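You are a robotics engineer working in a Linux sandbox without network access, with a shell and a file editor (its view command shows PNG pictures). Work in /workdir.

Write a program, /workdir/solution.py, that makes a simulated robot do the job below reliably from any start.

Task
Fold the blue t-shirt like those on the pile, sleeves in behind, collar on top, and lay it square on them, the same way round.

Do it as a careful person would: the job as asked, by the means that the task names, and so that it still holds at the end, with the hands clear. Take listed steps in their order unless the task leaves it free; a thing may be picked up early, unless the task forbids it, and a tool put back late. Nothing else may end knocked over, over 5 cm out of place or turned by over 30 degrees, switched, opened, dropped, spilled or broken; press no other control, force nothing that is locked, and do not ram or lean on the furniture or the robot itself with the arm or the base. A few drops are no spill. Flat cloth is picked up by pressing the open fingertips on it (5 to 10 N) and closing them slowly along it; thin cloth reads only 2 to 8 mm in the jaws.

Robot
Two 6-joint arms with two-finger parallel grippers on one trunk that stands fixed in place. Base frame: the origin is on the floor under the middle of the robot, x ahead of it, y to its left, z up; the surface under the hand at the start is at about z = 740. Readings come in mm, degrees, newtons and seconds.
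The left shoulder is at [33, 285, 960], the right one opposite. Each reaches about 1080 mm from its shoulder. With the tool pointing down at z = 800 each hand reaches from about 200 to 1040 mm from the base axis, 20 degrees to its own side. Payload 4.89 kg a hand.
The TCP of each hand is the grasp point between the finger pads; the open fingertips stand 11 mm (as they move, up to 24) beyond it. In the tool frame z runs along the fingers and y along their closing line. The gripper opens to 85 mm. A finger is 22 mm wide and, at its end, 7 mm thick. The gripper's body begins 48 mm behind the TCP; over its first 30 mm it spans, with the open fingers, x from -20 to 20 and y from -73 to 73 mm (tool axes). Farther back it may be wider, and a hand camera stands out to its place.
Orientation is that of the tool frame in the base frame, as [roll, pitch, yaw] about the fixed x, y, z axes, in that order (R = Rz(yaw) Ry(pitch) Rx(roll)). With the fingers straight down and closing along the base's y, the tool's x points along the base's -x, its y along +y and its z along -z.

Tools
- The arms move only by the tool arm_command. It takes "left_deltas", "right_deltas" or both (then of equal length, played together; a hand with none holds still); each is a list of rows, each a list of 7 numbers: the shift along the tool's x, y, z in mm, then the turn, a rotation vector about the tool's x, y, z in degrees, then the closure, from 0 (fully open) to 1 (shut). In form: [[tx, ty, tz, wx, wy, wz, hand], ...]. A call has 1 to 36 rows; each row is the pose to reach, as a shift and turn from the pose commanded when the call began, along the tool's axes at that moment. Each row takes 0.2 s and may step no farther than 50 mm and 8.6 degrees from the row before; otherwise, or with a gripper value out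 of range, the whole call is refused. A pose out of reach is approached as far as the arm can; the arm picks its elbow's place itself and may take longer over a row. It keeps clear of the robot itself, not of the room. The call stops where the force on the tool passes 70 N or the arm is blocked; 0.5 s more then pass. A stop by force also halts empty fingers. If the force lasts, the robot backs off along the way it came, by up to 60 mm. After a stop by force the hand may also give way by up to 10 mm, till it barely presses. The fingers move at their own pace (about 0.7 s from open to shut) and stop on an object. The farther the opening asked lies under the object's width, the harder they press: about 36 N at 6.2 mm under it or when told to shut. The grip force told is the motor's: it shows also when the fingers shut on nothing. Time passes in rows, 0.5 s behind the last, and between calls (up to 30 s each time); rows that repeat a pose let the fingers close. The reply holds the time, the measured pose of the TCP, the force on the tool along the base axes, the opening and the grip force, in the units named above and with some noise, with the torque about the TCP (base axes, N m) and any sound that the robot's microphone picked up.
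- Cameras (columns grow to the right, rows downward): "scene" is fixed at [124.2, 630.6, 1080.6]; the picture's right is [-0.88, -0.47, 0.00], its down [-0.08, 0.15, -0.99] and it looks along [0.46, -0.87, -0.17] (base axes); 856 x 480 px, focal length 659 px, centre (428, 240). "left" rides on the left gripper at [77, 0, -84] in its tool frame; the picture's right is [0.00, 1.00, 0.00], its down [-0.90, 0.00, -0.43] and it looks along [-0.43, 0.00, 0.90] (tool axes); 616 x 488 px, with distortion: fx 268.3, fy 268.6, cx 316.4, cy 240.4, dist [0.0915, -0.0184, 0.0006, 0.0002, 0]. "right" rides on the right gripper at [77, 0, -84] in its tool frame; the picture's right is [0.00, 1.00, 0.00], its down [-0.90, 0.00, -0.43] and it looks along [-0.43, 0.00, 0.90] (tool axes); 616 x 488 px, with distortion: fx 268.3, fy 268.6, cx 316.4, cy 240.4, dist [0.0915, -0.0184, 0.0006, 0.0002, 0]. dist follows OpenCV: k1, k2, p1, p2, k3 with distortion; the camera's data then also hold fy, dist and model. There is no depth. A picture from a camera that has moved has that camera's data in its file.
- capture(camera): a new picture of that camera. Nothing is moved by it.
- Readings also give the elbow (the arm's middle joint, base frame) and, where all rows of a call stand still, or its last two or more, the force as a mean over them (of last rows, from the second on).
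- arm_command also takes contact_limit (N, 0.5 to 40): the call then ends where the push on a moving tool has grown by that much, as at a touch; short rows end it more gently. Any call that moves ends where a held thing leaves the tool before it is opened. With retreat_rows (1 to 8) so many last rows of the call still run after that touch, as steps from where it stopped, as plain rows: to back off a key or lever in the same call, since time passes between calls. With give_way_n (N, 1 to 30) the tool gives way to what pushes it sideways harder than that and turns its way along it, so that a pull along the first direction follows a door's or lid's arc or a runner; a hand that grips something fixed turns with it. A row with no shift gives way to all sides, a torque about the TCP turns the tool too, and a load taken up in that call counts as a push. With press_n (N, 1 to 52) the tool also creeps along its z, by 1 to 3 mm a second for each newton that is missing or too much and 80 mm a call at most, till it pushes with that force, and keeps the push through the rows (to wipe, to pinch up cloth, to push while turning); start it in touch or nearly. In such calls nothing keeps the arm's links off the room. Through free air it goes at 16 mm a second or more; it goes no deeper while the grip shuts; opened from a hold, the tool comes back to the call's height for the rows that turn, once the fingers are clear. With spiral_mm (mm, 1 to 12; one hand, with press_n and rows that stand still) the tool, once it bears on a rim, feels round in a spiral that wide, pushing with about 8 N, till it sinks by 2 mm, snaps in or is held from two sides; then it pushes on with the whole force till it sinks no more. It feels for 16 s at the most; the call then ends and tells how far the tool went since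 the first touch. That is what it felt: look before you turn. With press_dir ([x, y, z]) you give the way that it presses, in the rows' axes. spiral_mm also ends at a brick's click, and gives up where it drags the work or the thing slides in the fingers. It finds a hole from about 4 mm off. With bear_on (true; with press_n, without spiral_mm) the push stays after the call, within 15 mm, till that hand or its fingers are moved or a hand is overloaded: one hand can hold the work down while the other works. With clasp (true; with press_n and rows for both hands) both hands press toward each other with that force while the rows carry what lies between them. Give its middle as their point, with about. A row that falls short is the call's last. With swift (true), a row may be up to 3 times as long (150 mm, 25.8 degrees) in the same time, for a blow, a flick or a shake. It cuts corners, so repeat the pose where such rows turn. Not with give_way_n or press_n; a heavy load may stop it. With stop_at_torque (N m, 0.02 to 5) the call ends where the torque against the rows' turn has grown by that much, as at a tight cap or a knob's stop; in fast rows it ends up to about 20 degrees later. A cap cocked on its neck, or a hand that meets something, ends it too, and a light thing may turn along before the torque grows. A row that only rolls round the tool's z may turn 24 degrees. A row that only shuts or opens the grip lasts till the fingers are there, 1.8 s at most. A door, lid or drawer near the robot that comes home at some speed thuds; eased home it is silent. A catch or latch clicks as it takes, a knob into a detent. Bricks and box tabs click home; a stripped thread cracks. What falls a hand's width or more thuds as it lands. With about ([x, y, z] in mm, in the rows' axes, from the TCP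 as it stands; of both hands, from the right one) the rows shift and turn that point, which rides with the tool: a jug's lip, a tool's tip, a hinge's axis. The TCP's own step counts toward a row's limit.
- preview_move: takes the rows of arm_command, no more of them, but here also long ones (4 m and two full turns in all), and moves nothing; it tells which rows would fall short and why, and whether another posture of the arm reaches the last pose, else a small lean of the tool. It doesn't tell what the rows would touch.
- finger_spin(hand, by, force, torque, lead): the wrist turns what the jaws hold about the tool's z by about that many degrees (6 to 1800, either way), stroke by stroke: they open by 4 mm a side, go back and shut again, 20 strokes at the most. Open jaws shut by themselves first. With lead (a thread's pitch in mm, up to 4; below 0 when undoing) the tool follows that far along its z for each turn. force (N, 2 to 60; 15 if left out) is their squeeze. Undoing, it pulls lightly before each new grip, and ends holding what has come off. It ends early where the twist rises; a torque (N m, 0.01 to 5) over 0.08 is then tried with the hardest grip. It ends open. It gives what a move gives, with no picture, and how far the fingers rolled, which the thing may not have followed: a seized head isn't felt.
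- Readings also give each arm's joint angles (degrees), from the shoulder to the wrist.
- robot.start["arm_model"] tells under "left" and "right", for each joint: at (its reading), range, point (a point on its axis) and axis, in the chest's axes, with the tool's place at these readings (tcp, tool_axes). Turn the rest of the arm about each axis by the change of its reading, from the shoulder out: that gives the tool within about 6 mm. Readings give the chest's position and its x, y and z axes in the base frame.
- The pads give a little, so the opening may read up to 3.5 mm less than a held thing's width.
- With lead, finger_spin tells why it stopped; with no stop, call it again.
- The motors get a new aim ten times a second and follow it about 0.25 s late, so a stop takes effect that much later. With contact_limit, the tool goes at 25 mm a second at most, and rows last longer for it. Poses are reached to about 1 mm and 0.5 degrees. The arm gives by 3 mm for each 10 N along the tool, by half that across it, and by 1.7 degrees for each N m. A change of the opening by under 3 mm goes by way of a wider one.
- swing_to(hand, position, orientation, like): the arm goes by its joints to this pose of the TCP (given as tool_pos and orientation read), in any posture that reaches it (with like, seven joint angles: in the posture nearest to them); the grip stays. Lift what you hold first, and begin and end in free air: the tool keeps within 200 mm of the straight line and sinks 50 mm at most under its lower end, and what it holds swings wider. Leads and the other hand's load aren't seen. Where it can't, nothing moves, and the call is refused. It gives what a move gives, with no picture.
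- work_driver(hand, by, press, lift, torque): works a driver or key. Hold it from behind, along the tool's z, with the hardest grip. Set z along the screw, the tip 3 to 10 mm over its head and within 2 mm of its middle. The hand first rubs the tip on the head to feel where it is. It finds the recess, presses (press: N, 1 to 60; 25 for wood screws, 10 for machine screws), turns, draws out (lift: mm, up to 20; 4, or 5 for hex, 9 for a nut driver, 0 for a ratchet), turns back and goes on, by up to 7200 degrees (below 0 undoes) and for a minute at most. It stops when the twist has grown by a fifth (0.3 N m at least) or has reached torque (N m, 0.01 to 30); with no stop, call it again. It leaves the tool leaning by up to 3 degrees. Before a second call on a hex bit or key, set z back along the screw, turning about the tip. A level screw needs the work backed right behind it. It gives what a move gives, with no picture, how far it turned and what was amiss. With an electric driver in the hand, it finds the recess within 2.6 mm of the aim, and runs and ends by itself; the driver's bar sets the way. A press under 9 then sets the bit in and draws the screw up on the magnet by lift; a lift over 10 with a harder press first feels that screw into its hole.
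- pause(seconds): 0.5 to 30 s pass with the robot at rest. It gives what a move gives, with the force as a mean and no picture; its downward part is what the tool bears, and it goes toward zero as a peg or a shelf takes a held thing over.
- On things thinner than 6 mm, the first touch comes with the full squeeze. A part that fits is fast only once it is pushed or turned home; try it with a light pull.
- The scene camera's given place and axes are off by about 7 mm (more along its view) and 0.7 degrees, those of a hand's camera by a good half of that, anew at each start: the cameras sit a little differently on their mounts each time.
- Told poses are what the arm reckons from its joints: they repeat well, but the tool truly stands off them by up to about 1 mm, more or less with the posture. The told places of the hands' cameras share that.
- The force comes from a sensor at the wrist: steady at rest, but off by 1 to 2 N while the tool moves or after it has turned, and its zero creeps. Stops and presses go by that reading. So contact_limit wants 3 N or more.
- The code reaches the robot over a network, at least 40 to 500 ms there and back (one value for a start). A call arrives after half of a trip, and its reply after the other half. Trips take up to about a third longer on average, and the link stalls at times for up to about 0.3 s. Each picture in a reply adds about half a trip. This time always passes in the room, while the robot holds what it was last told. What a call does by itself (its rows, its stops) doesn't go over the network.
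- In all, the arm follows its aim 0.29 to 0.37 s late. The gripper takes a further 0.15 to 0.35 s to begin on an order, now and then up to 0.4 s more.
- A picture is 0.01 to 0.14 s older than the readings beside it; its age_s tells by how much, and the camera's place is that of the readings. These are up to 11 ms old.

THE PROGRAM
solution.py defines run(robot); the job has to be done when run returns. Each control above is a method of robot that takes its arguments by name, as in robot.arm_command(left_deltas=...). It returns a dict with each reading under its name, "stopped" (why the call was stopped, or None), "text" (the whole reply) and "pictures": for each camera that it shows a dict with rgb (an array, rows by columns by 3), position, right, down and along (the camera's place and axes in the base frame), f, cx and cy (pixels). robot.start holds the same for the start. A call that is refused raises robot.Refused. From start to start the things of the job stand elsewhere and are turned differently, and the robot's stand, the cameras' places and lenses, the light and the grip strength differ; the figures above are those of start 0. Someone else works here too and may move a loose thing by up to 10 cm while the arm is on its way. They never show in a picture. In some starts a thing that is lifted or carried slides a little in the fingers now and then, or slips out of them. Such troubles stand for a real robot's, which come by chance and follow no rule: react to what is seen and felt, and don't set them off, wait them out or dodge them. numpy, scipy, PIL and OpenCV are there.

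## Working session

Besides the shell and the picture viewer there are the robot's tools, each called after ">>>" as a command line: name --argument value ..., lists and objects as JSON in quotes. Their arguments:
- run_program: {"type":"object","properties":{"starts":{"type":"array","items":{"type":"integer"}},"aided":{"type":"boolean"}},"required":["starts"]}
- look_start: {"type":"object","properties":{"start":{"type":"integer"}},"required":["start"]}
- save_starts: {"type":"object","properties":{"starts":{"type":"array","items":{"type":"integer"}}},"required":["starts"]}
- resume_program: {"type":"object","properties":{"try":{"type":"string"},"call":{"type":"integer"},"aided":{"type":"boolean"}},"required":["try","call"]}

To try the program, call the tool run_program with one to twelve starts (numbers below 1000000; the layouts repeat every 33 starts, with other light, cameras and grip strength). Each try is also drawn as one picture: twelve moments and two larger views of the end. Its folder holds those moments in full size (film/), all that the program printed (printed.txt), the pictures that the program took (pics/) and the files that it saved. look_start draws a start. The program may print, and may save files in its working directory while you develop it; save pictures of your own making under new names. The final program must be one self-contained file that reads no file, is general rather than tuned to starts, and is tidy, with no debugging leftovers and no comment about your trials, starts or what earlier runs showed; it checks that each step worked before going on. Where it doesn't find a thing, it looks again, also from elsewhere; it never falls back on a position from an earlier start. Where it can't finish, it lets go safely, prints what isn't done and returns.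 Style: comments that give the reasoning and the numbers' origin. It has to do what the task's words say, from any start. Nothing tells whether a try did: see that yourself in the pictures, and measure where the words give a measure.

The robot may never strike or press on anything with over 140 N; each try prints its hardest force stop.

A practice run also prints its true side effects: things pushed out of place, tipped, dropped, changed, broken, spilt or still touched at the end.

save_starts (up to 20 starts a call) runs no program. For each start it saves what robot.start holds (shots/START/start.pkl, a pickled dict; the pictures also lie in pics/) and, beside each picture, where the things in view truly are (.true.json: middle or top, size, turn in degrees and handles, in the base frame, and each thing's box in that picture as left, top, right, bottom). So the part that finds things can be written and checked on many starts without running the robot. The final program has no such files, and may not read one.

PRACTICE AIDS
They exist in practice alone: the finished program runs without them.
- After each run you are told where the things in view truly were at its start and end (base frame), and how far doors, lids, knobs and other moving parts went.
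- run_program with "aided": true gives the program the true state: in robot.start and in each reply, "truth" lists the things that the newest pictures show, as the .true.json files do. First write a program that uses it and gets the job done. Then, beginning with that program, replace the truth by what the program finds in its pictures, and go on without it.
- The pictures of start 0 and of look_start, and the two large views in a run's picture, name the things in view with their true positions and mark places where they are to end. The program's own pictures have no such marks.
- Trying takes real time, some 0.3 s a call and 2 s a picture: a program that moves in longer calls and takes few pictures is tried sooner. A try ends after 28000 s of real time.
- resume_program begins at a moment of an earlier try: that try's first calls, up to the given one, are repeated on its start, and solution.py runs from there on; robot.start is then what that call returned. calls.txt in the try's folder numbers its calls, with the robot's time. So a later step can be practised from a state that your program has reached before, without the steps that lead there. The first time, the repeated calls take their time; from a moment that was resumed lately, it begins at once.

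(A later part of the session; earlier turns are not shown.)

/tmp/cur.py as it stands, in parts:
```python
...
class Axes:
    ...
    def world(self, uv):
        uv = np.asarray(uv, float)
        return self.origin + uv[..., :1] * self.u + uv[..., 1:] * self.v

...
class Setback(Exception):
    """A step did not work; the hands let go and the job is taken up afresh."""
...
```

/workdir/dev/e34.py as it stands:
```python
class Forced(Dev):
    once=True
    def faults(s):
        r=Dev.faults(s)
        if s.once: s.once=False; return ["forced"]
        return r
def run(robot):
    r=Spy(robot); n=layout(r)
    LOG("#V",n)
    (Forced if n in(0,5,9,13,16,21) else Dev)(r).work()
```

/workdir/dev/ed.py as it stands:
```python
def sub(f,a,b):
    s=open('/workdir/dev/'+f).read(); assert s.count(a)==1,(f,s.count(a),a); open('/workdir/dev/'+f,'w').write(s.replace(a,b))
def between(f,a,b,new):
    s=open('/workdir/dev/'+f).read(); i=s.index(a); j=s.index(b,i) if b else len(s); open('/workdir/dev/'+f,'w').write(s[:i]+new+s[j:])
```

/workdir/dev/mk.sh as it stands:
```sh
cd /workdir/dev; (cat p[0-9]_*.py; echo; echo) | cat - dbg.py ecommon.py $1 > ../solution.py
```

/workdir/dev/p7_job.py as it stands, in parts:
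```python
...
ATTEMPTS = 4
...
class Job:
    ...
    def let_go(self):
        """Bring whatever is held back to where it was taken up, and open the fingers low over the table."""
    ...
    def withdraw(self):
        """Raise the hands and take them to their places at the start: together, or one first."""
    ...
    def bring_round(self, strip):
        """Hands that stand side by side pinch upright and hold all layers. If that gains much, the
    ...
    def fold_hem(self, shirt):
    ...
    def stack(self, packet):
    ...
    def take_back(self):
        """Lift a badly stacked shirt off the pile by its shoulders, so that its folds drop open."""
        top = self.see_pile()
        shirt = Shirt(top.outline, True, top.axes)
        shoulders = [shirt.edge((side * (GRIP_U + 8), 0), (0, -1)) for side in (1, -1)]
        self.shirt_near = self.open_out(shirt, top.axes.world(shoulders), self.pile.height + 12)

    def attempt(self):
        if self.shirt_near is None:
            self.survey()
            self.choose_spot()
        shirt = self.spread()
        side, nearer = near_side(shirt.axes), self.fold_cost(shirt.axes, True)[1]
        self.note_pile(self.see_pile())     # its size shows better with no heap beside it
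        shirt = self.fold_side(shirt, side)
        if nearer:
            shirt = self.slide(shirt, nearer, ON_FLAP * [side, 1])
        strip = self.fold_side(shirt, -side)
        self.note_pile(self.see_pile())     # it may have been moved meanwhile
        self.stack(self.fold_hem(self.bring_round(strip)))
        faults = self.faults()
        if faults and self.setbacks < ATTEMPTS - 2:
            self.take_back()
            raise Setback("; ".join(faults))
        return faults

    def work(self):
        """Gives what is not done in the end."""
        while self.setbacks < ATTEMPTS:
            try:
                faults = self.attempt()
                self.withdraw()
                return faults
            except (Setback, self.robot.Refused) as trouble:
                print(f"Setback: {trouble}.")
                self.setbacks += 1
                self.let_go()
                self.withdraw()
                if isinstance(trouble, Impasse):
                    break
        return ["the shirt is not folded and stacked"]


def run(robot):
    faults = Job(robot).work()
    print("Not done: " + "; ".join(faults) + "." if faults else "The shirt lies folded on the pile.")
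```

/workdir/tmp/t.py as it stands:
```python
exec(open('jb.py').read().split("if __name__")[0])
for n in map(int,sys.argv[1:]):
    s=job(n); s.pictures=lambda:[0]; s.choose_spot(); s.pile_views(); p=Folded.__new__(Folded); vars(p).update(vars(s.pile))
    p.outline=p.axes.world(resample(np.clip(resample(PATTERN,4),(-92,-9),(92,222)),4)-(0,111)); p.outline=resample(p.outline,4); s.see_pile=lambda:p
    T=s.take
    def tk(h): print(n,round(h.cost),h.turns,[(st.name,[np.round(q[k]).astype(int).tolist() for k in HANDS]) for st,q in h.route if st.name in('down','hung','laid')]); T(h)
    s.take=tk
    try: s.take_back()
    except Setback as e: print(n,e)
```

```bash
cd /workdir/dev; cat p3_see.py p4_scene.py p5_shirt.py
```

```text
# ------------------------ Seeing

class Patch:
    """A square-pixel map of part of a level plane; rows run along x, columns along y."""

    def __init__(self, centre, half, step):
        self.step, self.origin = step, np.asarray(centre[:2], float) - half
        ticks = np.arange(0, 2 * half, step)
        self.xy = np.stack(np.meshgrid(ticks, ticks, indexing="ij"), -1) + self.origin

    def sample(self, image, xy):
        index = np.clip(np.rint((xy - self.origin) / self.step).astype(int), 0, len(image) - 1)
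        return image[index[..., 0], index[..., 1]]

    def outline(self, mask, spacing=4.0):
        """The largest blob's outline, anticlockwise, as evenly spaced points."""
        contours = cv2.findContours(mask.astype("u1"), cv2.RETR_EXTERNAL, cv2.CHAIN_APPROX_NONE)[0]
        points = max(contours, key=cv2.contourArea)[:, 0, ::-1] * self.step + self.origin
        return resample(ndimage.gaussian_filter1d(points, 1.0, axis=0, mode="wrap"), spacing)

    def fill(self, outline):
        mask = np.zeros(self.xy.shape[:2], "u1")
        corners = np.rint((outline - self.origin)[:, ::-1] / self.step).astype("i4")
        return cv2.fillPoly(mask, [corners], 1) > 0


def area_of(outline):
    return 0.5 * cross(outline, np.roll(outline, -1, 0)).sum()


def resample(outline, spacing):
    outline = outline if area_of(outline) > 0 else outline[::-1]
    ring = np.vstack([outline, outline[:1]])
    length = np.r_[0, np.cumsum(np.linalg.norm(np.diff(ring, axis=0), axis=1))]
    ticks = np.linspace(0, length[-1], max(int(length[-1] / spacing), 8), endpoint=False)
    return np.column_stack([np.interp(ticks, length, column) for column in ring.T])


def tints(image):
    """How blue, how green and how light each pixel is, as logarithms: a cast only shifts these."""
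    log = np.log(cv2.GaussianBlur(image.astype("f4"), (0, 0), 0.8) + 12)
    return log[..., 2] - log[..., 0], log[..., 1] - log[..., ::2].mean(2), log.mean(2)


class View:
    """One picture with its camera's place."""

    def __init__(self, picture, camera, correction=np.zeros(6)):
        self.camera, self.rgb = camera, np.asarray(picture["rgb"], "u1")
        self.told = (np.array(picture["position"], float),
                     np.column_stack([picture[k] for k in ("right", "down", "along")]))
        self.position, self.axes = self.corrected(correction)
        self.lens = np.array([[picture["f"], 0, picture["cx"]],
                              [0, picture.get("fy", picture["f"]), picture["cy"]], [0, 0, 1]], float)
        self.distortion = np.array(picture.get("dist", np.zeros(5)), float)
        self.clear = self.unhidden()
        self.cast = self.table_tints()

    def corrected(self, correction):
        """Place and axes after a small shift (mm) and turn (degrees) in the camera's own axes."""
        position, axes = self.told
        return position + axes @ correction[:3], axes @ Rotation.from_rotvec(correction[3:], degrees=True).as_matrix()

    def unhidden(self):
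        """Pixels that the hand's own fingers leave free: these are dark and rise from the lower edge,
        to no higher than the picture's middle."""
        bright = cv2.GaussianBlur(self.rgb, (0, 0), 1.5).max(2)
        dark = bright < 0.55 * np.percentile(bright, 80)
        dark[:len(dark) // 2 + 10] = False
        dark = cv2.morphologyEx(dark.astype("u1"), cv2.MORPH_CLOSE, np.ones((15, 15), "u1"))
        labels = ndimage.label(dark)[0]
        fingers = np.isin(labels, labels[-1][labels[-1] > 0])
        return cv2.dilate(fingers.astype("u1"), np.ones((19, 19), "u1")) == 0

    def table_tints(self):
        """The table is grey and fills much of every picture, so the commonest pale colour tells the cast."""
        blue, green, light = (tint[self.clear] for tint in tints(self.rgb))
        weights = (light > np.log(85)) / (1 + (blue / 0.3) ** 2 + (green / 0.1) ** 2) ** 2
        counts, blues, greens = np.histogram2d(blue, green, 60, [(-0.6, 0.6), (-0.3, 0.3)], weights=weights)
        i, j = np.unravel_index(ndimage.gaussian_filter(counts, 2).argmax(), counts.shape)
        return blues[i:i + 2].mean(), greens[j:j + 2].mean(), np.log(170)

    def pixels(self, points):
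        local = (points - self.position) @ self.axes
        x, y = np.moveaxis(local[..., :2] / np.maximum(local[..., 2:], 1.0), -1, 0)
        k1, k2, p1, p2, k3 = self.distortion
        r2 = np.minimum(x * x + y * y, 3.0)       # the lens model turns back far outside the picture
        gain = 1 + r2 * (k1 + r2 * (k2 + r2 * k3))
        u = self.lens[0, 0] * (x * gain + 2 * p1 * x * y + p2 * (r2 + 2 * x * x)) + self.lens[0, 2]
        v = self.lens[1, 1] * (y * gain + 2 * p2 * x * y + p1 * (r2 + 2 * y * y)) + self.lens[1, 2]
        return np.where(r2 < 3.0, u, -99).astype("f4"), np.where(r2 < 3.0, v, -99).astype("f4")

    def hide(self, points):
        """Leave out the pixels covered by the convex body with these corners."""
        u, v = self.pixels(points)
        corners = np.column_stack([u, v])[u != -99]
        if len(corners) > 2:
            self.clear &= cv2.fillConvexPoly(np.zeros(self.clear.shape, "u1"), cv2.convexHull(corners.astype("i4")), 1) == 0

    def from_above(self, patch, height):
        """The picture laid onto the plane so high over the table, and where it covers that plane."""
        u, v = self.pixels(np.dstack([patch.xy, np.full(patch.xy.shape[:2], TABLE + height)]))
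        seen = cv2.remap(self.clear.astype("f4"), u, v, cv2.INTER_LINEAR) > 0.99
        return cv2.remap(self.rgb, u, v, cv2.INTER_LINEAR), seen

    def colours(self, patch, height):
        """Masks of the patch: seen, blue cloth, bare table, and not blue but bright (print)."""
        image, seen = self.from_above(patch, height)
        blue, green, light = (tint - cast for tint, cast in zip(tints(image), self.cast))
        grey = seen & (abs(blue) < 0.2) & (abs(green) < 0.07) & (light > -0.7)
        if grey.sum() > 200:
            blue, green, light = (tint - np.median(tint[grey]) for tint in (blue, green, light))
        glaring = (image[..., 2] > 250) & (image[..., 0] < 225)     # overexposed, the cloth turns pale cyan
        cloth = seen & np.where(glaring, (blue > 0.17) & (green < 0.7 * blue), (blue > 0.26) & (green < 0.42 * blue))
        table = seen & (abs(blue) < 0.1) & (abs(green) < 0.055) & (light > -0.55) & (light < 0.3)
        return seen, cloth, table, seen & ~cloth & (blue < 0.26) & (light > -0.15)


def landmarks(view, patch):
    """SIFT features of the view from above, which looks alike from any pose, with their rays."""
    image, seen = view.from_above(patch, 20.0)
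    grey = cv2.createCLAHE(2.0).apply(image[..., 0])
    mask = cv2.erode(seen.astype("u1"), np.ones((11, 11), "u1"))
    keys, codes = cv2.SIFT_create(900, contrastThreshold=0.025, enable_precise_upscale=True).detectAndCompute(grey, mask)
    xy = np.array([k.pt[::-1] for k in keys]).reshape(-1, 2) * patch.step + patch.origin
    rays = unit(np.column_stack([xy, np.full(len(xy), TABLE + 20.0)]) - view.position) @ view.axes
    return xy, rays, codes


def calibrate(views, centre):
    """The hand cameras sit about 4 mm and 0.4 degrees off their told places, which is 6 mm on the
    table. Find the corrections that make the rays to the same landmark meet."""
    patch = Patch(centre, 640, 1.6)
    marks = [landmarks(view, patch) for view in views]
    pairs = []
    for a, b in combinations(range(len(views)), 2):
        if min(len(marks[a][0]), len(marks[b][0])) < 2:
            continue
        found = cv2.BFMatcher().knnMatch(marks[a][2], marks[b][2], k=2)
        i, j = np.array([(m.queryIdx, m.trainIdx) for m, n in found if m.distance < 0.75 * n.distance], int).reshape(-1, 2).T
        near = np.linalg.norm(marks[a][0][i] - marks[b][0][j], axis=1) < 90
        pairs.append((a, b, marks[a][1][i[near]], marks[b][1][j[near]]))

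    def misses(x):
        places = [view.corrected(x.reshape(2, 6)[HANDS.index(view.camera)]) for view in views]
        gaps = [unit(np.cross(ra @ places[a][1].T, rb @ places[b][1].T)) @ (places[a][0] - places[b][0])
                for a, b, ra, rb in pairs]
        gaps = np.concatenate([[0.0], *gaps])
        # False matches count little (Cauchy, 1 mm); the told places count by their stated errors.
        return np.r_[np.sign(gaps) * np.sqrt(np.log1p(gaps ** 2)), x / np.tile([2.5] * 3 + [0.25] * 3, 2)]

    return dict(zip(HANDS, least_squares(misses, np.zeros(12), max_nfev=40).x.reshape(2, 6)))


def disc(radius):
    return cv2.getStructuringElement(cv2.MORPH_ELLIPSE, (2 * int(radius) + 1,) * 2)


def opened(mask, radius):
    return cv2.morphologyEx(mask.astype("u1"), cv2.MORPH_OPEN, disc(radius)) > 0


def closed(mask, radius):
    return mask | (cv2.morphologyEx(mask.astype("u1"), cv2.MORPH_CLOSE, disc(radius), borderValue=0) > 0)


def blobs(mask, least):
    labels, count = ndimage.label(mask)
    return [labels == k for k in np.flatnonzero(np.bincount(labels.ravel()) >= least) if k]


def silhouette(views, patch, height):
    """Where the plane at this height cuts through garments: the cells that (nearly) every view
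    that sees them shows as cloth or as print enclosed by cloth. Also the print, and what was seen."""
    seen, cloth, white = (np.zeros(patch.xy.shape[:2]) for _ in range(3))
    for view in views:
        sees, blue, _, bright = view.colours(patch, height)
        solid = sees & ~np.any(blobs(opened(sees & ~blue, 1), 14000 / patch.step ** 2), axis=0)
        solid &= closed(blue, 30 / patch.step)
        seen, cloth, white = seen + sees, cloth + solid, white + (solid & bright)
    return (cloth > 0.8 * seen), (white > 0.5 * seen), seen > 0


def fit_box(outline, angle):
    """The box around an outline, turned like the rectangle that best follows its sides (rounded
    corners and lumps count little there). Gives its axes, from its middle, and (width, length)."""
    def misses(x):
        return (np.abs(Axes(x[:2], x[2]).local(outline)) - x[3:] / 2).max(1)

    guess = np.r_[outline.mean(0), angle, 0.95 * np.ptp(Axes((0, 0), angle).local(outline), axis=0)]
    axes = Axes((0, 0), least_squares(misses, guess, loss="soft_l1", f_scale=2.0).x[2])
    u, v = axes.local(outline).T
    bounds = np.array([np.percentile(u, [5, 95]), [v.min(), v.max()]])
    return Axes(axes.world(bounds.mean(1)), axes.collar), np.ptp(bounds, axis=1)


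class Folded:
    """The top of a stack of folded shirts: middle, the way the collar points, size, height, print."""

    def __init__(self, views, near):
        patch = Patch(near, 200, 2.0)
        inner = np.linalg.norm(patch.xy - near, axis=-1) < 110
        self.height = min(range(10, 130, 3), key=lambda height: self.disagreement(views, near, height))
        # The rounded edges lie about 10 mm lower than the top.
        cloth = opened(silhouette(views, patch, self.height - 10)[0], 2)
        cloth = closed(max(blobs(cloth, 1), key=lambda blob: (blob & inner).sum()), 30)     # print may reach the edge
        self.outline = patch.outline(cloth)
        _, sides, angle = cv2.minAreaRect(self.outline.astype("f4"))
        axes, self.size = fit_box(self.outline, angle + 90 * (sides[1] > sides[0]))
        self.fullness = area_of(self.outline) / self.size.prod()
        # The print is on the chest, so the collar is at the other end.
        self.print = patch.xy[cloth & silhouette(views, patch, self.height)[1]]
        self.axes = Axes(axes.origin, wrap(axes.collar + 180 * (axes.local(self.print)[:, 1].sum() < 0)))

    @staticmethod
    def disagreement(views, near, height):
        """Laid onto the plane of the top shirt, all views show its print in the same place."""
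        patch = Patch(near, 100, 3.0)
        layers = [view.colours(patch, height) for view in views]
        seen, white = sum(layer[0].astype(float) for layer in layers), sum(layer[3].astype(float) for layer in layers)
        return (white * (seen - white)).sum() / max((white * (seen - 1)).sum(), 1)

    def corners(self, margin=0.0):
        signs = np.array([[1, 1], [1, -1], [-1, -1], [-1, 1]])
        return self.axes.world(signs * (self.size / 2 + margin))


def find_pile(views, patch):
    """Of the blue things, the pile is the rectangle with a print on it."""
    cloth = opened(ndimage.binary_fill_holes(silhouette(views, patch, 45.0)[0]), 40 / patch.step)
    stacks = [Folded(views, patch.xy[blob].mean(0)) for blob in blobs(cloth, 15000 / patch.step ** 2)]
    stacks = [s for s in stacks if s.fullness > 0.82 and len(s.print) > 300]
    return max(stacks, key=lambda s: s.fullness, default=None)


def table_top(views, patch, pile):
    """The stretch of table, bare or under cloth, on which the pile lies."""
    layers = [view.colours(patch, 0.0) for view in views]
    seen = sum(layer[0].astype(int) for layer in layers)
    top = sum((layer[1] | layer[2]).astype(int) for layer in layers) > 0.5 * seen
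    top |= silhouette(views, patch, 0.0)[0] | patch.fill(pile.corners())
    top = opened(closed(top, 6 / patch.step), 70 / patch.step)
    labels = ndimage.label(top)[0]
    return top & (labels == patch.sample(labels, pile.axes.origin))


# Half the outline of such a shirt lying flat, (u, v) in mm as measured from above: back of the
# neck, collar point, shoulder, the cuff's two corners, armpit, hem corner.
HALF_PATTERN = np.array([(0, 10), (25, 8), (46, 0), (58, 13), (100, 30), (150, 50),
                         (205, 77), (252, 115), (199, 193), (157, 182), (157, 432)], float)
PATTERN = resample(np.vstack([HALF_PATTERN, HALF_PATTERN[:0:-1] * [-1, 1]]), 8.0)
CUFF, ARMPIT, HEM = HALF_PATTERN[[7, 9, 10]]
CORNERS = np.array([CUFF, HEM])


def align(model, outline, axes, mutual=False, scale=15.0):
    """Shift and turn `axes` until the `model` points (in these axes) lie on the outline; points
    more than about `scale` off count little. Gives the axes and the mean distance left."""
    on_outline, on_model = cKDTree(outline), cKDTree(model)
    for _ in range(25):
        a, b = model, outline[on_outline.query(axes.world(model))[1]]
        if mutual:
            a, b = np.vstack([a, model[on_model.query(axes.local(outline))[1]]]), np.vstack([b, outline])
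        gaps = np.linalg.norm(axes.world(a) - b, axis=1)
        weights = 1 / (1 + (gaps / scale) ** 2)
        from_middle, to_middle = np.average(a, 0, weights), np.average(b, 0, weights)
        a, b = axes.world(a) - axes.world(from_middle), b - to_middle
        collar = axes.collar + np.degrees(np.arctan2(weights @ cross(a, b), weights @ (a * b).sum(1)))
        axes = Axes(Axes(to_middle, collar).world(-from_middle), collar)
    return axes, np.minimum(gaps, 50).mean()


class Shirt:
    """The loose shirt as it is seen from above."""

    def __init__(self, outline, face_up, axes=None):
        self.outline, self.face_up, self.axes = outline, face_up, axes
        self.middle = (outline.min(0) + outline.max(0)) / 2
        self.spread = area_of(outline) / area_of(PATTERN)
        if axes is None:
            guesses = [centred(PATTERN, outline.mean(0), collar) for collar in range(0, 360, 15)]
            fits = [align(PATTERN, outline[::2], guess, True) for guess in guesses]
            self.axes, self.misfit = min(fits, key=lambda fit: fit[1] + 0.1 * self.stray_notches(fit[0]))
            if self.misfit < 10:        # nearly flat: the body alone gives the axes, wherever the sleeves lie
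                self.axes = align(PATTERN[abs(PATTERN[:, 0]) <= HEM[0]], outline, self.axes, scale=6.0)[0]

    def stray_notches(self, axes):
        """How far the outline's notches lie from the armpits: this tells a side from the hem."""
        before, after = np.roll(self.outline, 8, 0), np.roll(self.outline, -8, 0)
        depth = np.maximum(cross(unit(after - before), self.outline - before), 0.01)
        off = np.linalg.norm(abs(axes.local(self.outline)) - ARMPIT, axis=1)
        return np.average(np.minimum(off, 200), weights=depth ** 3)

    def local(self):
        return self.axes.local(self.outline)

    def extreme(self, direction, v_range=(-np.inf, np.inf)):
        """The outline's farthest point in a direction, in the shirt's axes."""
        points = self.local()
        outside = abs(points[:, 1] - np.clip(points[:, 1], *v_range))
        return points[np.argmax(points @ direction - 10 * outside)]

    def edge(self, start, direction):
        """Where the ray from `start` last leaves the outline, in the shirt's axes."""
        start, direction = np.array(start, float), np.array(direction, float)
        points = self.local() - start
        along, off = points @ direction, abs(cross(points, direction))
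        return start + direction * along[off < off.min() + 3].max()

    def corners(self, side):
        """The cuff's upper corner and the hem's corner on one side, in the shirt's axes."""
        return np.array([self.extreme((side, -0.15), (20, 230)), self.extreme((side, 1))])

    def side_length(self, side):
        """From cuff to hem corner: 330 mm on a flat shirt."""
        return np.linalg.norm(np.diff(self.corners(side), axis=0))

    def disorder(self, side):
        """How far the two corners of a side lie from where a flat shirt has them, in sum."""
        return np.linalg.norm(abs(self.corners(side)) - CORNERS, axis=1).sum()

    def flaw(self):
        """How far the outline strays from the flat shirt's, at worst. The cuffs are folded away and count half."""
        return max((cKDTree(other).query(points)[0] / (1 + (abs(points[:, 0]) > HEM[0] + 20))).max()
                   for points, other in permutations((PATTERN, self.local())))

    def wrinkles(self, views):
        """How much the body's shading varies over 10 to 30 mm, per mille; the knit alone gives about 9."""
        patch = Patch(self.middle, 300, 2.0)
        body = (abs(self.axes.local(patch.xy) - (0, 230)) < (130, 160)).all(-1)
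        total, count = 0.0, 0
        for view in views:
            image, seen = view.from_above(patch, 4.0)
            red, seen = np.log(image[..., 0] + 12.0), cv2.erode(seen.astype("u1"), disc(8))
            total, count = total + seen * (cv2.GaussianBlur(red, (0, 0), 2) - cv2.GaussianBlur(red, (0, 0), 6)), count + seen
        return 1000 * (total / np.maximum(count, 1))[body].std()

    def tips(self, shoulders):
        """The two points of the outline within reach that lie farthest apart. Of a folded shirt they are the
        ends of its nearer long side: a hold across the diagonal would pin the flaps of both sides."""
        beyond = np.maximum(cKDTree(shoulders).query(self.outline)[0] - 1020, 0)
        middle, sides, angle = cv2.minAreaRect(self.outline.astype("f4"))
        if area_of(self.outline) > 0.8 * np.prod(sides):
            across = heading(angle + 90 * (sides[0] > sides[1]))
            beyond += np.maximum((self.outline - middle) @ across * np.sign(across @ middle) + min(sides) / 3, 0)
        apart = np.linalg.norm(self.outline[:, None] - self.outline, axis=-1) - 10 * (beyond[:, None] + beyond)
        return self.outline[list(np.unravel_index(apart.argmax(), apart.shape))]

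    def outward(self, tip):
        """The direction in which a corner of the outline points."""
        nearby = self.outline[np.linalg.norm(self.outline - tip, axis=1) < 45]
        return bearing(tip - nearby.mean(0) + 5 * unit(tip - self.middle))
```

```bash
cd /workdir/dev; cat > /tmp/e.py <<'EOF'
from ed import *
f='p7_job.py'
sub(f,"top.axes.world(shoulders), self.pile.height + 12)","top.axes.world(shoulders), max(self.pile.height, 58) + 12)")
sub(f,'''        self.stack(self.fold_hem(self.bring_round(strip)))
        faults = self.faults()
        if faults and self.setbacks < ATTEMPTS - 2:
            self.take_back()
            raise Setback("; ".join(faults))
        return faults
''','''        self.stack(self.fold_hem(self.bring_round(strip)))
''')
s=open(f).read()
a=s.index('    def work(self):'); b=s.index('def run(robot):')
s=s[:a]+'''    def work(self):
        """Gives what is not done in the end."""
        faults = []
        while self.setbacks < ATTEMPTS:
            try:
                if faults:
                    self.take_back()
                    faults = []
                self.attempt()
                faults = self.faults()
                if faults and self.setbacks < ATTEMPTS - 2:     # later, a new start would risk more than it gains
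                    raise Setback("; ".join(faults))
                self.withdraw()
                return faults
            except (Setback, self.robot.Refused) as trouble:
                print(f"Setback: {trouble}.")
                self.setbacks += 1
                self.let_go()
                self.withdraw()
                if isinstance(trouble, Impasse):
                    break
        return faults or ["the shirt is not folded and stacked"]


'''+s[b:]
open(f,'w').write(s)
EOF
PYTHONPATH=. python3 /tmp/e.py; sh mk.sh e34.py; cd ../tmp; (timeout 500 python3 t.py 9 22 0 > t1.txt 2>&1 &  timeout 500 python3 t.py 5 13 16 21 > t2.txt 2>&1; wait); cut -c1-260 t1.txt t2.txt | grep -v '^#'
```

```text
9 8 [0. 0.] [('down', [[762, 304, 813, -57, 6, -10], [752, 176, 813, 48, 8, 9]]), ('hung', [[497, 15, 1140, -73, 4, -11], [450, -113, 1140, 32, 0, 0]]), ('laid', [[901, -132, 753, -73, 19, -19], [855, -260, 748, 32, 0, 0]])]
22 the cloth is out of reach
0 5 [0. 0.] [('down', [[590, 369, 813, -54, 7, -10], [585, 240, 813, 50, 8, 9]]), ('hung', [[454, 161, 1140, -92, -1, -12], [367, 57, 1140, 12, 0, 0]]), ('laid', [[784, -115, 750, -92, -1, -12], [696, -219, 748, 12, 0, 0]])]
5 11 [0. 0.] [('down', [[641, 122, 813, -70, 4, -11], [606, -2, 813, 37, 10, 7]]), ('hung', [[572, -26, 1140, -144, -10, -7], [436, -26, 1140, -37, 7, 10]]), ('laid', [[572, -456, 753, -144, 5, -26], [436, -456, 748, -37, 0, 0]])]
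13 6 [0. 0.] [('down', [[478, 214, 813, -50, 8, -9], [484, 85, 813, 55, 7, 10]]), ('hung', [[489, 50, 1140, -132, -8, -9], [355, 26, 1140, -28, 0, 0]]), ('laid', [[564, -374, 751, -132, 1, -17], [430, -397, 748, -28, 0, 0]])]
16 4 [0. 0.] [('down', [[663, 331, 813, -58, 6, -10], [651, 203, 813, 47, 8, 9]]), ('hung', [[340, -66, 1140, -43, 0, 0], [363, -200, 1140, 62, 6, 11]]), ('laid', [[763, 8, 748, -43, 0, 0], [787, -126, 750, 62, 6, 11]])]
21 12 [0. 0.] [('down', [[638, 191, 816, -55, 7, -10], [633, 63, 816, 50, 8, 9]]), ('hung', [[550, 42, 1140, -112, -5, -11], [433, -26, 1140, -8, 0, 0]]), ('laid', [[765, -330, 754, -112, 13, -31], [648, -398, 748, -8, 0, 0]])]
```

>>> run_program --starts '[660,665,669,673,676,681,674,685,663,688,671,679]' --aided true

```text
start 660: the program ran to its end; ended at 407 s after 192 calls; force stops 0; side effects: none; picture: runs/041_start660/film.png
truly, at the start (base frame, mm): blue t-shirt middle [524.0, -29.0, 766.0], its own corners (two of the hem, then the upper outer ends) [[538.0, -41.0, 741.0], [527.0, 25.0, 741.0], [520.0, 66.0, 745.0], [559.0, -121.0, 741.0]], the middle of its top edge [565.0, 79.0, 741.0], 24% lying open; folded blue t-shirt middle [499.0, 308.0, 792.0], turned -93.0 degrees; folded blue t-shirt middle [503.0, 299.0, 771.0], turned -92.0 degrees; folded blue t-shirt middle [508.0, 303.0, 750.0], turned -95.0 degrees; touch-up case middle [785.0, -445.0, 755.0], turned -90.0 degrees
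truly, at the end (base frame, mm): blue t-shirt middle [601.0, 224.0, 772.0], its own corners (two of the hem, then the upper outer ends) [[474.0, 186.0, 751.0], [467.0, 84.0, 742.0], [603.0, 144.0, 741.0], [631.0, 364.0, 741.0]], the middle of its top edge [640.0, 350.0, 777.0], 28% lying open; folded blue t-shirt middle [499.0, 307.0, 792.0], turned -93.0 degrees; folded blue t-shirt middle [503.0, 299.0, 771.0], turned -92.0 degrees; folded blue t-shirt middle [508.0, 303.0, 750.0], turned -95.0 degrees; touch-up case middle [785.0, -445.0, 755.0], turned -90.0 degrees
Setback: forced.
Setback: a hand holds no cloth.
Setback: the cloth could not be pinched.
Setback: the cloth could not be pinched.

start 665: the program ran to its end; ended at 860 s after 379 calls; force stops 0; side effects: none; picture: runs/041_start665/film.png
truly, at the start (base frame, mm): blue t-shirt middle [486.0, -219.0, 766.0], its own corners (two of the hem, then the upper outer ends) [[504.0, -224.0, 741.0], [465.0, -170.0, 741.0], [439.0, -137.0, 745.0], [559.0, -285.0, 741.0]], the middle of its top edge [473.0, -105.0, 741.0], 24% lying open; folded blue t-shirt middle [539.0, 84.0, 792.0], turned -107.0 degrees; folded blue t-shirt middle [539.0, 73.0, 771.0], turned -106.0 degrees; folded blue t-shirt middle [546.0, 79.0, 750.0], turned -109.0 degrees; touch-up case middle [685.0, -645.0, 755.0], turned -90.0 degrees; shoe brush middle [575.0, -795.0, 757.0], turned 2.0 degrees
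truly, at the end (base frame, mm): blue t-shirt middle [333.0, -332.0, 754.0], its own corners (two of the hem, then the upper outer ends) [[303.0, -63.0, 755.0], [474.0, -303.0, 753.0], [278.0, -546.0, 741.0], [424.0, -327.0, 758.0]], the middle of its top edge [338.0, -481.0, 742.0], 35% lying open; folded blue t-shirt middle [538.0, 84.0, 792.0], turned -107.0 degrees; folded blue t-shirt middle [539.0, 73.0, 771.0], turned -106.0 degrees; folded blue t-shirt middle [546.0, 79.0, 750.0], turned -109.0 degrees; touch-up case middle [685.0, -645.0, 755.0], turned -90.0 degrees; shoe brush middle [575.0, -795.0, 757.0], turned 2.0 degrees
Setback: forced.
Setback: the shirt will not lie flat within reach.

start 669: the program ran to its end; ended at 856 s after 369 calls; force stops 0; side effects: none; picture: runs/041_start669/film.png
truly, at the start (base frame, mm): blue t-shirt middle [660.0, -90.0, 766.0], its own corners (two of the hem, then the upper outer ends) [[677.0, -97.0, 741.0], [646.0, -39.0, 741.0], [625.0, -2.0, 745.0], [723.0, -166.0, 741.0]], the middle of its top edge [663.0, 25.0, 741.0], 24% lying open; folded blue t-shirt middle [668.0, 249.0, 792.0], turned -95.0 degrees; folded blue t-shirt middle [671.0, 239.0, 771.0], turned -94.0 degrees; folded blue t-shirt middle [677.0, 242.0, 750.0], turned -97.0 degrees
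truly, at the end (base frame, mm): blue t-shirt middle [843.0, -85.0, 749.0], its own corners (two of the hem, then the upper outer ends) [[885.0, -356.0, 747.0], [687.0, -150.0, 749.0], [937.0, 107.0, 762.0], [693.0, -103.0, 746.0]], the middle of its top edge [879.0, 76.0, 758.0], 48% lying open; folded blue t-shirt middle [667.0, 249.0, 792.0], turned -95.0 degrees; folded blue t-shirt middle [671.0, 238.0, 771.0], turned -94.0 degrees; folded blue t-shirt middle [677.0, 242.0, 750.0], turned -97.0 degrees
Setback: forced.
Setback: a move fell short (stopped in row 9 (right hand): the held thing left the tool; the commanded pose is now the measured one).
Setback: the shirt will not lie flat within reach.

start 673: the program ran to its end; ended at 886 s after 365 calls; force stops 0; side effects: none; picture: runs/041_start673/film.png
truly, at the start (base frame, mm): blue t-shirt middle [385.0, -196.0, 766.0], its own corners (two of the hem, then the upper outer ends) [[402.0, -204.0, 741.0], [376.0, -143.0, 741.0], [359.0, -105.0, 745.0], [441.0, -277.0, 741.0]], the middle of its top edge [399.0, -82.0, 741.0], 24% lying open; touch-up case middle [635.0, -595.0, 755.0], turned -90.0 degrees; folded blue t-shirt middle [393.0, 146.0, 792.0], turned -89.0 degrees; shoe brush middle [525.0, -745.0, 757.0], turned 2.0 degrees; folded blue t-shirt middle [399.0, 141.0, 771.0], turned -88.0 degrees; folded blue t-shirt middle [403.0, 145.0, 750.0], turned -90.0 degrees; cream jar middle [635.0, -752.0, 758.0], turned -90.0 degrees; sole rubber middle [495.0, -820.0, 756.0], turned -94.0 degrees; wax crayon middle [559.0, -827.0, 766.0], turned -90.0 degrees; wax crayon middle [607.0, -827.0, 766.0], turned -90.0 degrees; wax crayon middle [655.0, -827.0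, 766.0], turned -90.0 degrees
truly, at the end (base frame, mm): blue t-shirt middle [374.0, 143.0, 816.0], its own corners (two of the hem, then the upper outer ends) [[445.0, 227.0, 812.0], [446.0, 93.0, 811.0], [429.0, 172.0, 805.0], [412.0, 108.0, 816.0]], the middle of its top edge [505.0, 145.0, 804.0], 31% lying open; touch-up case middle [635.0, -595.0, 755.0], turned -90.0 degrees; folded blue t-shirt middle [392.0, 146.0, 792.0], turned -89.0 degrees; shoe brush middle [525.0, -745.0, 757.0], turned 2.0 degrees; folded blue t-shirt middle [399.0, 141.0, 771.0], turned -88.0 degrees; folded blue t-shirt middle [403.0, 145.0, 750.0], turned -90.0 degrees; cream jar middle [635.0, -752.0, 758.0], turned -90.0 degrees; sole rubber middle [495.0, -820.0, 756.0], turned -94.0 degrees; wax crayon middle [559.0, -827.0, 766.0], turned -90.0 degrees; wax crayon middle [607.0, -827.0, 766.0], turned -90.0 degrees; wax crayon middle [655.0, -827.0, 766.0], turned -90.0 degrees
Setback: a side did not fold in straight.
Setback: forced.

start 676: the program ran to its end; ended at 650 s after 281 calls; force stops 0; side effects: none; picture: runs/041_start676/film.png
truly, at the start (base frame, mm): blue t-shirt middle [494.0, -42.0, 766.0], its own corners (two of the hem, then the upper outer ends) [[512.0, -47.0, 741.0], [475.0, 8.0, 741.0], [450.0, 43.0, 745.0], [565.0, -111.0, 741.0]], the middle of its top edge [486.0, 73.0, 741.0], 24% lying open; folded blue t-shirt middle [570.0, 276.0, 792.0], turned -96.0 degrees; folded blue t-shirt middle [572.0, 265.0, 771.0], turned -95.0 degrees; folded blue t-shirt middle [578.0, 268.0, 750.0], turned -98.0 degrees; touch-up case middle [735.0, -445.0, 755.0], turned -90.0 degrees
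truly, at the end (base frame, mm): blue t-shirt middle [556.0, 275.0, 815.0], its own corners (two of the hem, then the upper outer ends) [[639.0, 316.0, 804.0], [623.0, 224.0, 812.0], [605.0, 304.0, 821.0], [584.0, 234.0, 822.0]], the middle of its top edge [682.0, 255.0, 804.0], 30% lying open; folded blue t-shirt middle [569.0, 276.0, 792.0], turned -96.0 degrees; folded blue t-shirt middle [572.0, 265.0, 771.0], turned -95.0 degrees; folded blue t-shirt middle [578.0, 268.0, 750.0], turned -98.0 degrees; touch-up case middle [735.0, -445.0, 755.0], turned -90.0 degrees
Setback: forced.

start 681: the program ran to its end; ended at 640 s after 307 calls; force stops 0; side effects: none; picture: runs/041_start681/film.png
truly, at the start (base frame, mm): blue t-shirt middle [587.0, -160.0, 766.0], its own corners (two of the hem, then the upper outer ends) [[606.0, -163.0, 741.0], [561.0, -114.0, 741.0], [532.0, -83.0, 745.0], [667.0, -218.0, 741.0]], the middle of its top edge [563.0, -48.0, 741.0], 24% lying open; folded blue t-shirt middle [546.0, 131.0, 792.0], turned -93.0 degrees; folded blue t-shirt middle [550.0, 123.0, 771.0], turned -92.0 degrees; folded blue t-shirt middle [555.0, 126.0, 750.0], turned -95.0 degrees; touch-up case middle [785.0, -595.0, 755.0], turned -90.0 degrees
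truly, at the end (base frame, mm): blue t-shirt middle [532.0, 132.0, 814.0], its own corners (two of the hem, then the upper outer ends) [[611.0, 164.0, 808.0], [602.0, 77.0, 807.0], [575.0, 174.0, 814.0], [568.0, 102.0, 812.0]], the middle of its top edge [658.0, 127.0, 804.0], 31% lying open; folded blue t-shirt middle [546.0, 131.0, 792.0], turned -93.0 degrees; folded blue t-shirt middle [549.0, 123.0, 771.0], turned -92.0 degrees; folded blue t-shirt middle [555.0, 126.0, 750.0], turned -95.0 degrees; touch-up case middle [785.0, -595.0, 755.0], turned -90.0 degrees
Setback: forced.

start 674: the program ran to its end; ended at 839 s after 355 calls; force stops 0; side effects: none; picture: runs/041_start674/film.png
truly, at the start (base frame, mm): blue t-shirt middle [394.0, -306.0, 766.0], its own corners (two of the hem, then the upper outer ends) [[411.0, -313.0, 741.0], [379.0, -255.0, 741.0], [359.0, -218.0, 745.0], [457.0, -382.0, 741.0]], the middle of its top edge [397.0, -191.0, 741.0], 24% lying open; folded blue t-shirt middle [411.0, 0.0, 792.0], turned -97.0 degrees; folded blue t-shirt middle [413.0, -13.0, 771.0], turned -96.0 degrees; folded blue t-shirt middle [419.0, -9.0, 750.0], turned -99.0 degrees; touch-up case middle [635.0, -745.0, 755.0], turned -90.0 degrees
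truly, at the end (base frame, mm): blue t-shirt middle [387.0, -1.0, 816.0], its own corners (two of the hem, then the upper outer ends) [[427.0, 23.0, 817.0], [427.0, -27.0, 811.0], [451.0, 23.0, 803.0], [424.0, -44.0, 817.0]], the middle of its top edge [527.0, -20.0, 802.0], 31% lying open; folded blue t-shirt middle [411.0, 0.0, 792.0], turned -98.0 degrees; folded blue t-shirt middle [413.0, -13.0, 771.0], turned -96.0 degrees; folded blue t-shirt middle [419.0, -9.0, 750.0], turned -99.0 degrees; touch-up case middle [635.0, -745.0, 755.0], turned -90.0 degrees
Setback: the hem did not fold up to the pile's size.

start 685: the program ran to its end; ended at 342 s after 154 calls; force stops 0; side effects: none; picture: runs/041_start685/film.png
truly, at the start (base frame, mm): blue t-shirt middle [437.0, -137.0, 766.0], its own corners (two of the hem, then the upper outer ends) [[456.0, -141.0, 741.0], [415.0, -88.0, 741.0], [388.0, -56.0, 745.0], [513.0, -201.0, 741.0]], the middle of its top edge [421.0, -23.0, 741.0], 24% lying open; folded blue t-shirt middle [519.0, 173.0, 792.0], turned -92.0 degrees; folded blue t-shirt middle [523.0, 166.0, 771.0], turned -91.0 degrees; folded blue t-shirt middle [528.0, 170.0, 750.0], turned -93.0 degrees; touch-up case middle [685.0, -545.0, 755.0], turned -90.0 degrees; shoe brush middle [575.0, -695.0, 757.0], turned 2.0 degrees
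truly, at the end (base frame, mm): blue t-shirt middle [503.0, 169.0, 816.0], its own corners (two of the hem, then the upper outer ends) [[580.0, 199.0, 814.0], [577.0, 148.0, 815.0], [548.0, 203.0, 818.0], [546.0, 138.0, 820.0]], the middle of its top edge [610.0, 164.0, 805.0], 28% lying open; folded blue t-shirt middle [519.0, 173.0, 792.0], turned -92.0 degrees; folded blue t-shirt middle [528.0, 170.0, 750.0], turned -93.0 degrees; touch-up case middle [685.0, -545.0, 755.0], turned -90.0 degrees; shoe brush middle [575.0, -695.0, 757.0], turned 2.0 degrees

start 663: the program ran to its end; ended at 307 s after 133 calls; force stops 0; side effects: none; picture: runs/041_start663/film.png
truly, at the start (base frame, mm): blue t-shirt middle [517.0, 12.0, 766.0], its own corners (two of the hem, then the upper outer ends) [[534.0, 3.0, 741.0], [508.0, 65.0, 741.0], [491.0, 103.0, 745.0], [573.0, -69.0, 741.0]], the middle of its top edge [531.0, 126.0, 741.0], 24% lying open; folded blue t-shirt middle [591.0, 350.0, 792.0], turned -94.0 degrees; folded blue t-shirt middle [594.0, 340.0, 771.0], turned -93.0 degrees; folded blue t-shirt middle [600.0, 344.0, 750.0], turned -96.0 degrees; touch-up case middle [785.0, -395.0, 755.0], turned -90.0 degrees
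truly, at the end (base frame, mm): blue t-shirt middle [575.0, 352.0, 815.0], its own corners (two of the hem, then the upper outer ends) [[649.0, 407.0, 810.0], [646.0, 329.0, 820.0], [623.0, 392.0, 816.0], [616.0, 315.0, 821.0]], the middle of its top edge [697.0, 332.0, 804.0], 29% lying open; folded blue t-shirt middle [591.0, 350.0, 792.0], turned -94.0 degrees; folded blue t-shirt middle [594.0, 340.0, 771.0], turned -93.0 degrees; folded blue t-shirt middle [600.0, 344.0, 750.0], turned -96.0 degrees; touch-up case middle [785.0, -395.0, 755.0], turned -90.0 degrees

start 688: the program ran to its end; ended at 318 s after 143 calls; force stops 0; side effects: none; picture: runs/041_start688/film.png
truly, at the start (base frame, mm): blue t-shirt middle [522.0, -182.0, 766.0], its own corners (two of the hem, then the upper outer ends) [[537.0, -193.0, 741.0], [520.0, -129.0, 741.0], [508.0, -88.0, 745.0], [565.0, -271.0, 741.0]], the middle of its top edge [552.0, -72.0, 741.0], 24% lying open; folded blue t-shirt middle [449.0, 132.0, 792.0], turned -92.0 degrees; folded blue t-shirt middle [453.0, 124.0, 771.0], turned -91.0 degrees; touch-up case middle [735.0, -595.0, 755.0], turned -90.0 degrees; shoe brush middle [625.0, -745.0, 757.0], turned 2.0 degrees; cream jar middle [735.0, -752.0, 758.0], turned -90.0 degrees; sole rubber middle [595.0, -820.0, 756.0], turned -94.0 degrees; wax crayon middle [659.0, -827.0, 766.0], turned -90.0 degrees
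truly, at the end (base frame, mm): blue t-shirt middle [434.0, 131.0, 815.0], its own corners (two of the hem, then the upper outer ends) [[509.0, 177.0, 808.0], [507.0, 75.0, 809.0], [478.0, 164.0, 819.0], [480.0, 103.0, 815.0]], the middle of its top edge [561.0, 111.0, 804.0], 31% lying open; folded blue t-shirt middle [453.0, 124.0, 771.0], turned -91.0 degrees; folded blue t-shirt middle [458.0, 128.0, 750.0], turned -94.0 degrees; touch-up case middle [735.0, -595.0, 755.0], turned -90.0 degrees; shoe brush middle [625.0, -745.0, 757.0], turned 2.0 degrees; cream jar middle [735.0, -752.0, 758.0], turned -90.0 degrees; sole rubber middle [595.0, -820.0, 756.0], turned -94.0 degrees; wax crayon middle [659.0, -827.0, 766.0], turned -90.0 degrees; wax crayon middle [707.0, -827.0, 766.0], turned -90.0 degrees

start 671: the program ran to its end; ended at 342 s after 147 calls; force stops 0; side effects: none; picture: runs/041_start671/film.png
truly, at the start (base frame, mm): blue t-shirt middle [367.0, -36.0, 766.0], its own corners (two of the hem, then the upper outer ends) [[386.0, -37.0, 741.0], [338.0, 8.0, 741.0], [306.0, 36.0, 745.0], [452.0, -88.0, 741.0]], the middle of its top edge [334.0, 73.0, 741.0], 24% lying open; folded blue t-shirt middle [381.0, 264.0, 792.0], turned -83.0 degrees; folded blue t-shirt middle [387.0, 263.0, 771.0], turned -82.0 degrees; folded blue t-shirt middle [392.0, 268.0, 750.0], turned -85.0 degrees; touch-up case middle [635.0, -445.0, 755.0], turned -90.0 degrees
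truly, at the end (base frame, mm): blue t-shirt middle [369.0, 260.0, 815.0], its own corners (two of the hem, then the upper outer ends) [[431.0, 302.0, 812.0], [453.0, 247.0, 809.0], [395.0, 316.0, 819.0], [416.0, 224.0, 823.0]], the middle of its top edge [496.0, 273.0, 803.0], 29% lying open; folded blue t-shirt middle [381.0, 264.0, 792.0], turned -83.0 degrees; folded blue t-shirt middle [387.0, 263.0, 771.0], turned -82.0 degrees; folded blue t-shirt middle [392.0, 268.0, 750.0], turned -85.0 degrees; touch-up case middle [635.0, -445.0, 755.0], turned -90.0 degrees

start 679: the program ran to its end; ended at 381 s after 181 calls; force stops 0; side effects: none; picture: runs/041_start679/film.png
truly, at the start (base frame, mm): blue t-shirt middle [486.0, -29.0, 766.0], its own corners (two of the hem, then the upper outer ends) [[505.0, -32.0, 741.0], [460.0, 17.0, 741.0], [431.0, 48.0, 745.0], [566.0, -88.0, 741.0]], the middle of its top edge [462.0, 83.0, 741.0], 24% lying open; folded blue t-shirt middle [497.0, 243.0, 792.0], turned -100.0 degrees; folded blue t-shirt middle [499.0, 229.0, 771.0], turned -99.0 degrees; touch-up case middle [685.0, -495.0, 755.0], turned -90.0 degrees; folded blue t-shirt middle [505.0, 234.0, 750.0], turned -101.0 degrees
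truly, at the end (base frame, mm): blue t-shirt middle [479.0, 240.0, 814.0], its own corners (two of the hem, then the upper outer ends) [[573.0, 259.0, 808.0], [545.0, 195.0, 810.0], [527.0, 263.0, 816.0], [509.0, 186.0, 817.0]], the middle of its top edge [602.0, 215.0, 804.0], 30% lying open; folded blue t-shirt middle [497.0, 243.0, 792.0], turned -100.0 degrees; folded blue t-shirt middle [499.0, 229.0, 771.0], turned -99.0 degrees; touch-up case middle [685.0, -495.0, 755.0], turned -90.0 degrees; folded blue t-shirt middle [505.0, 234.0, 750.0], turned -101.0 degrees
```

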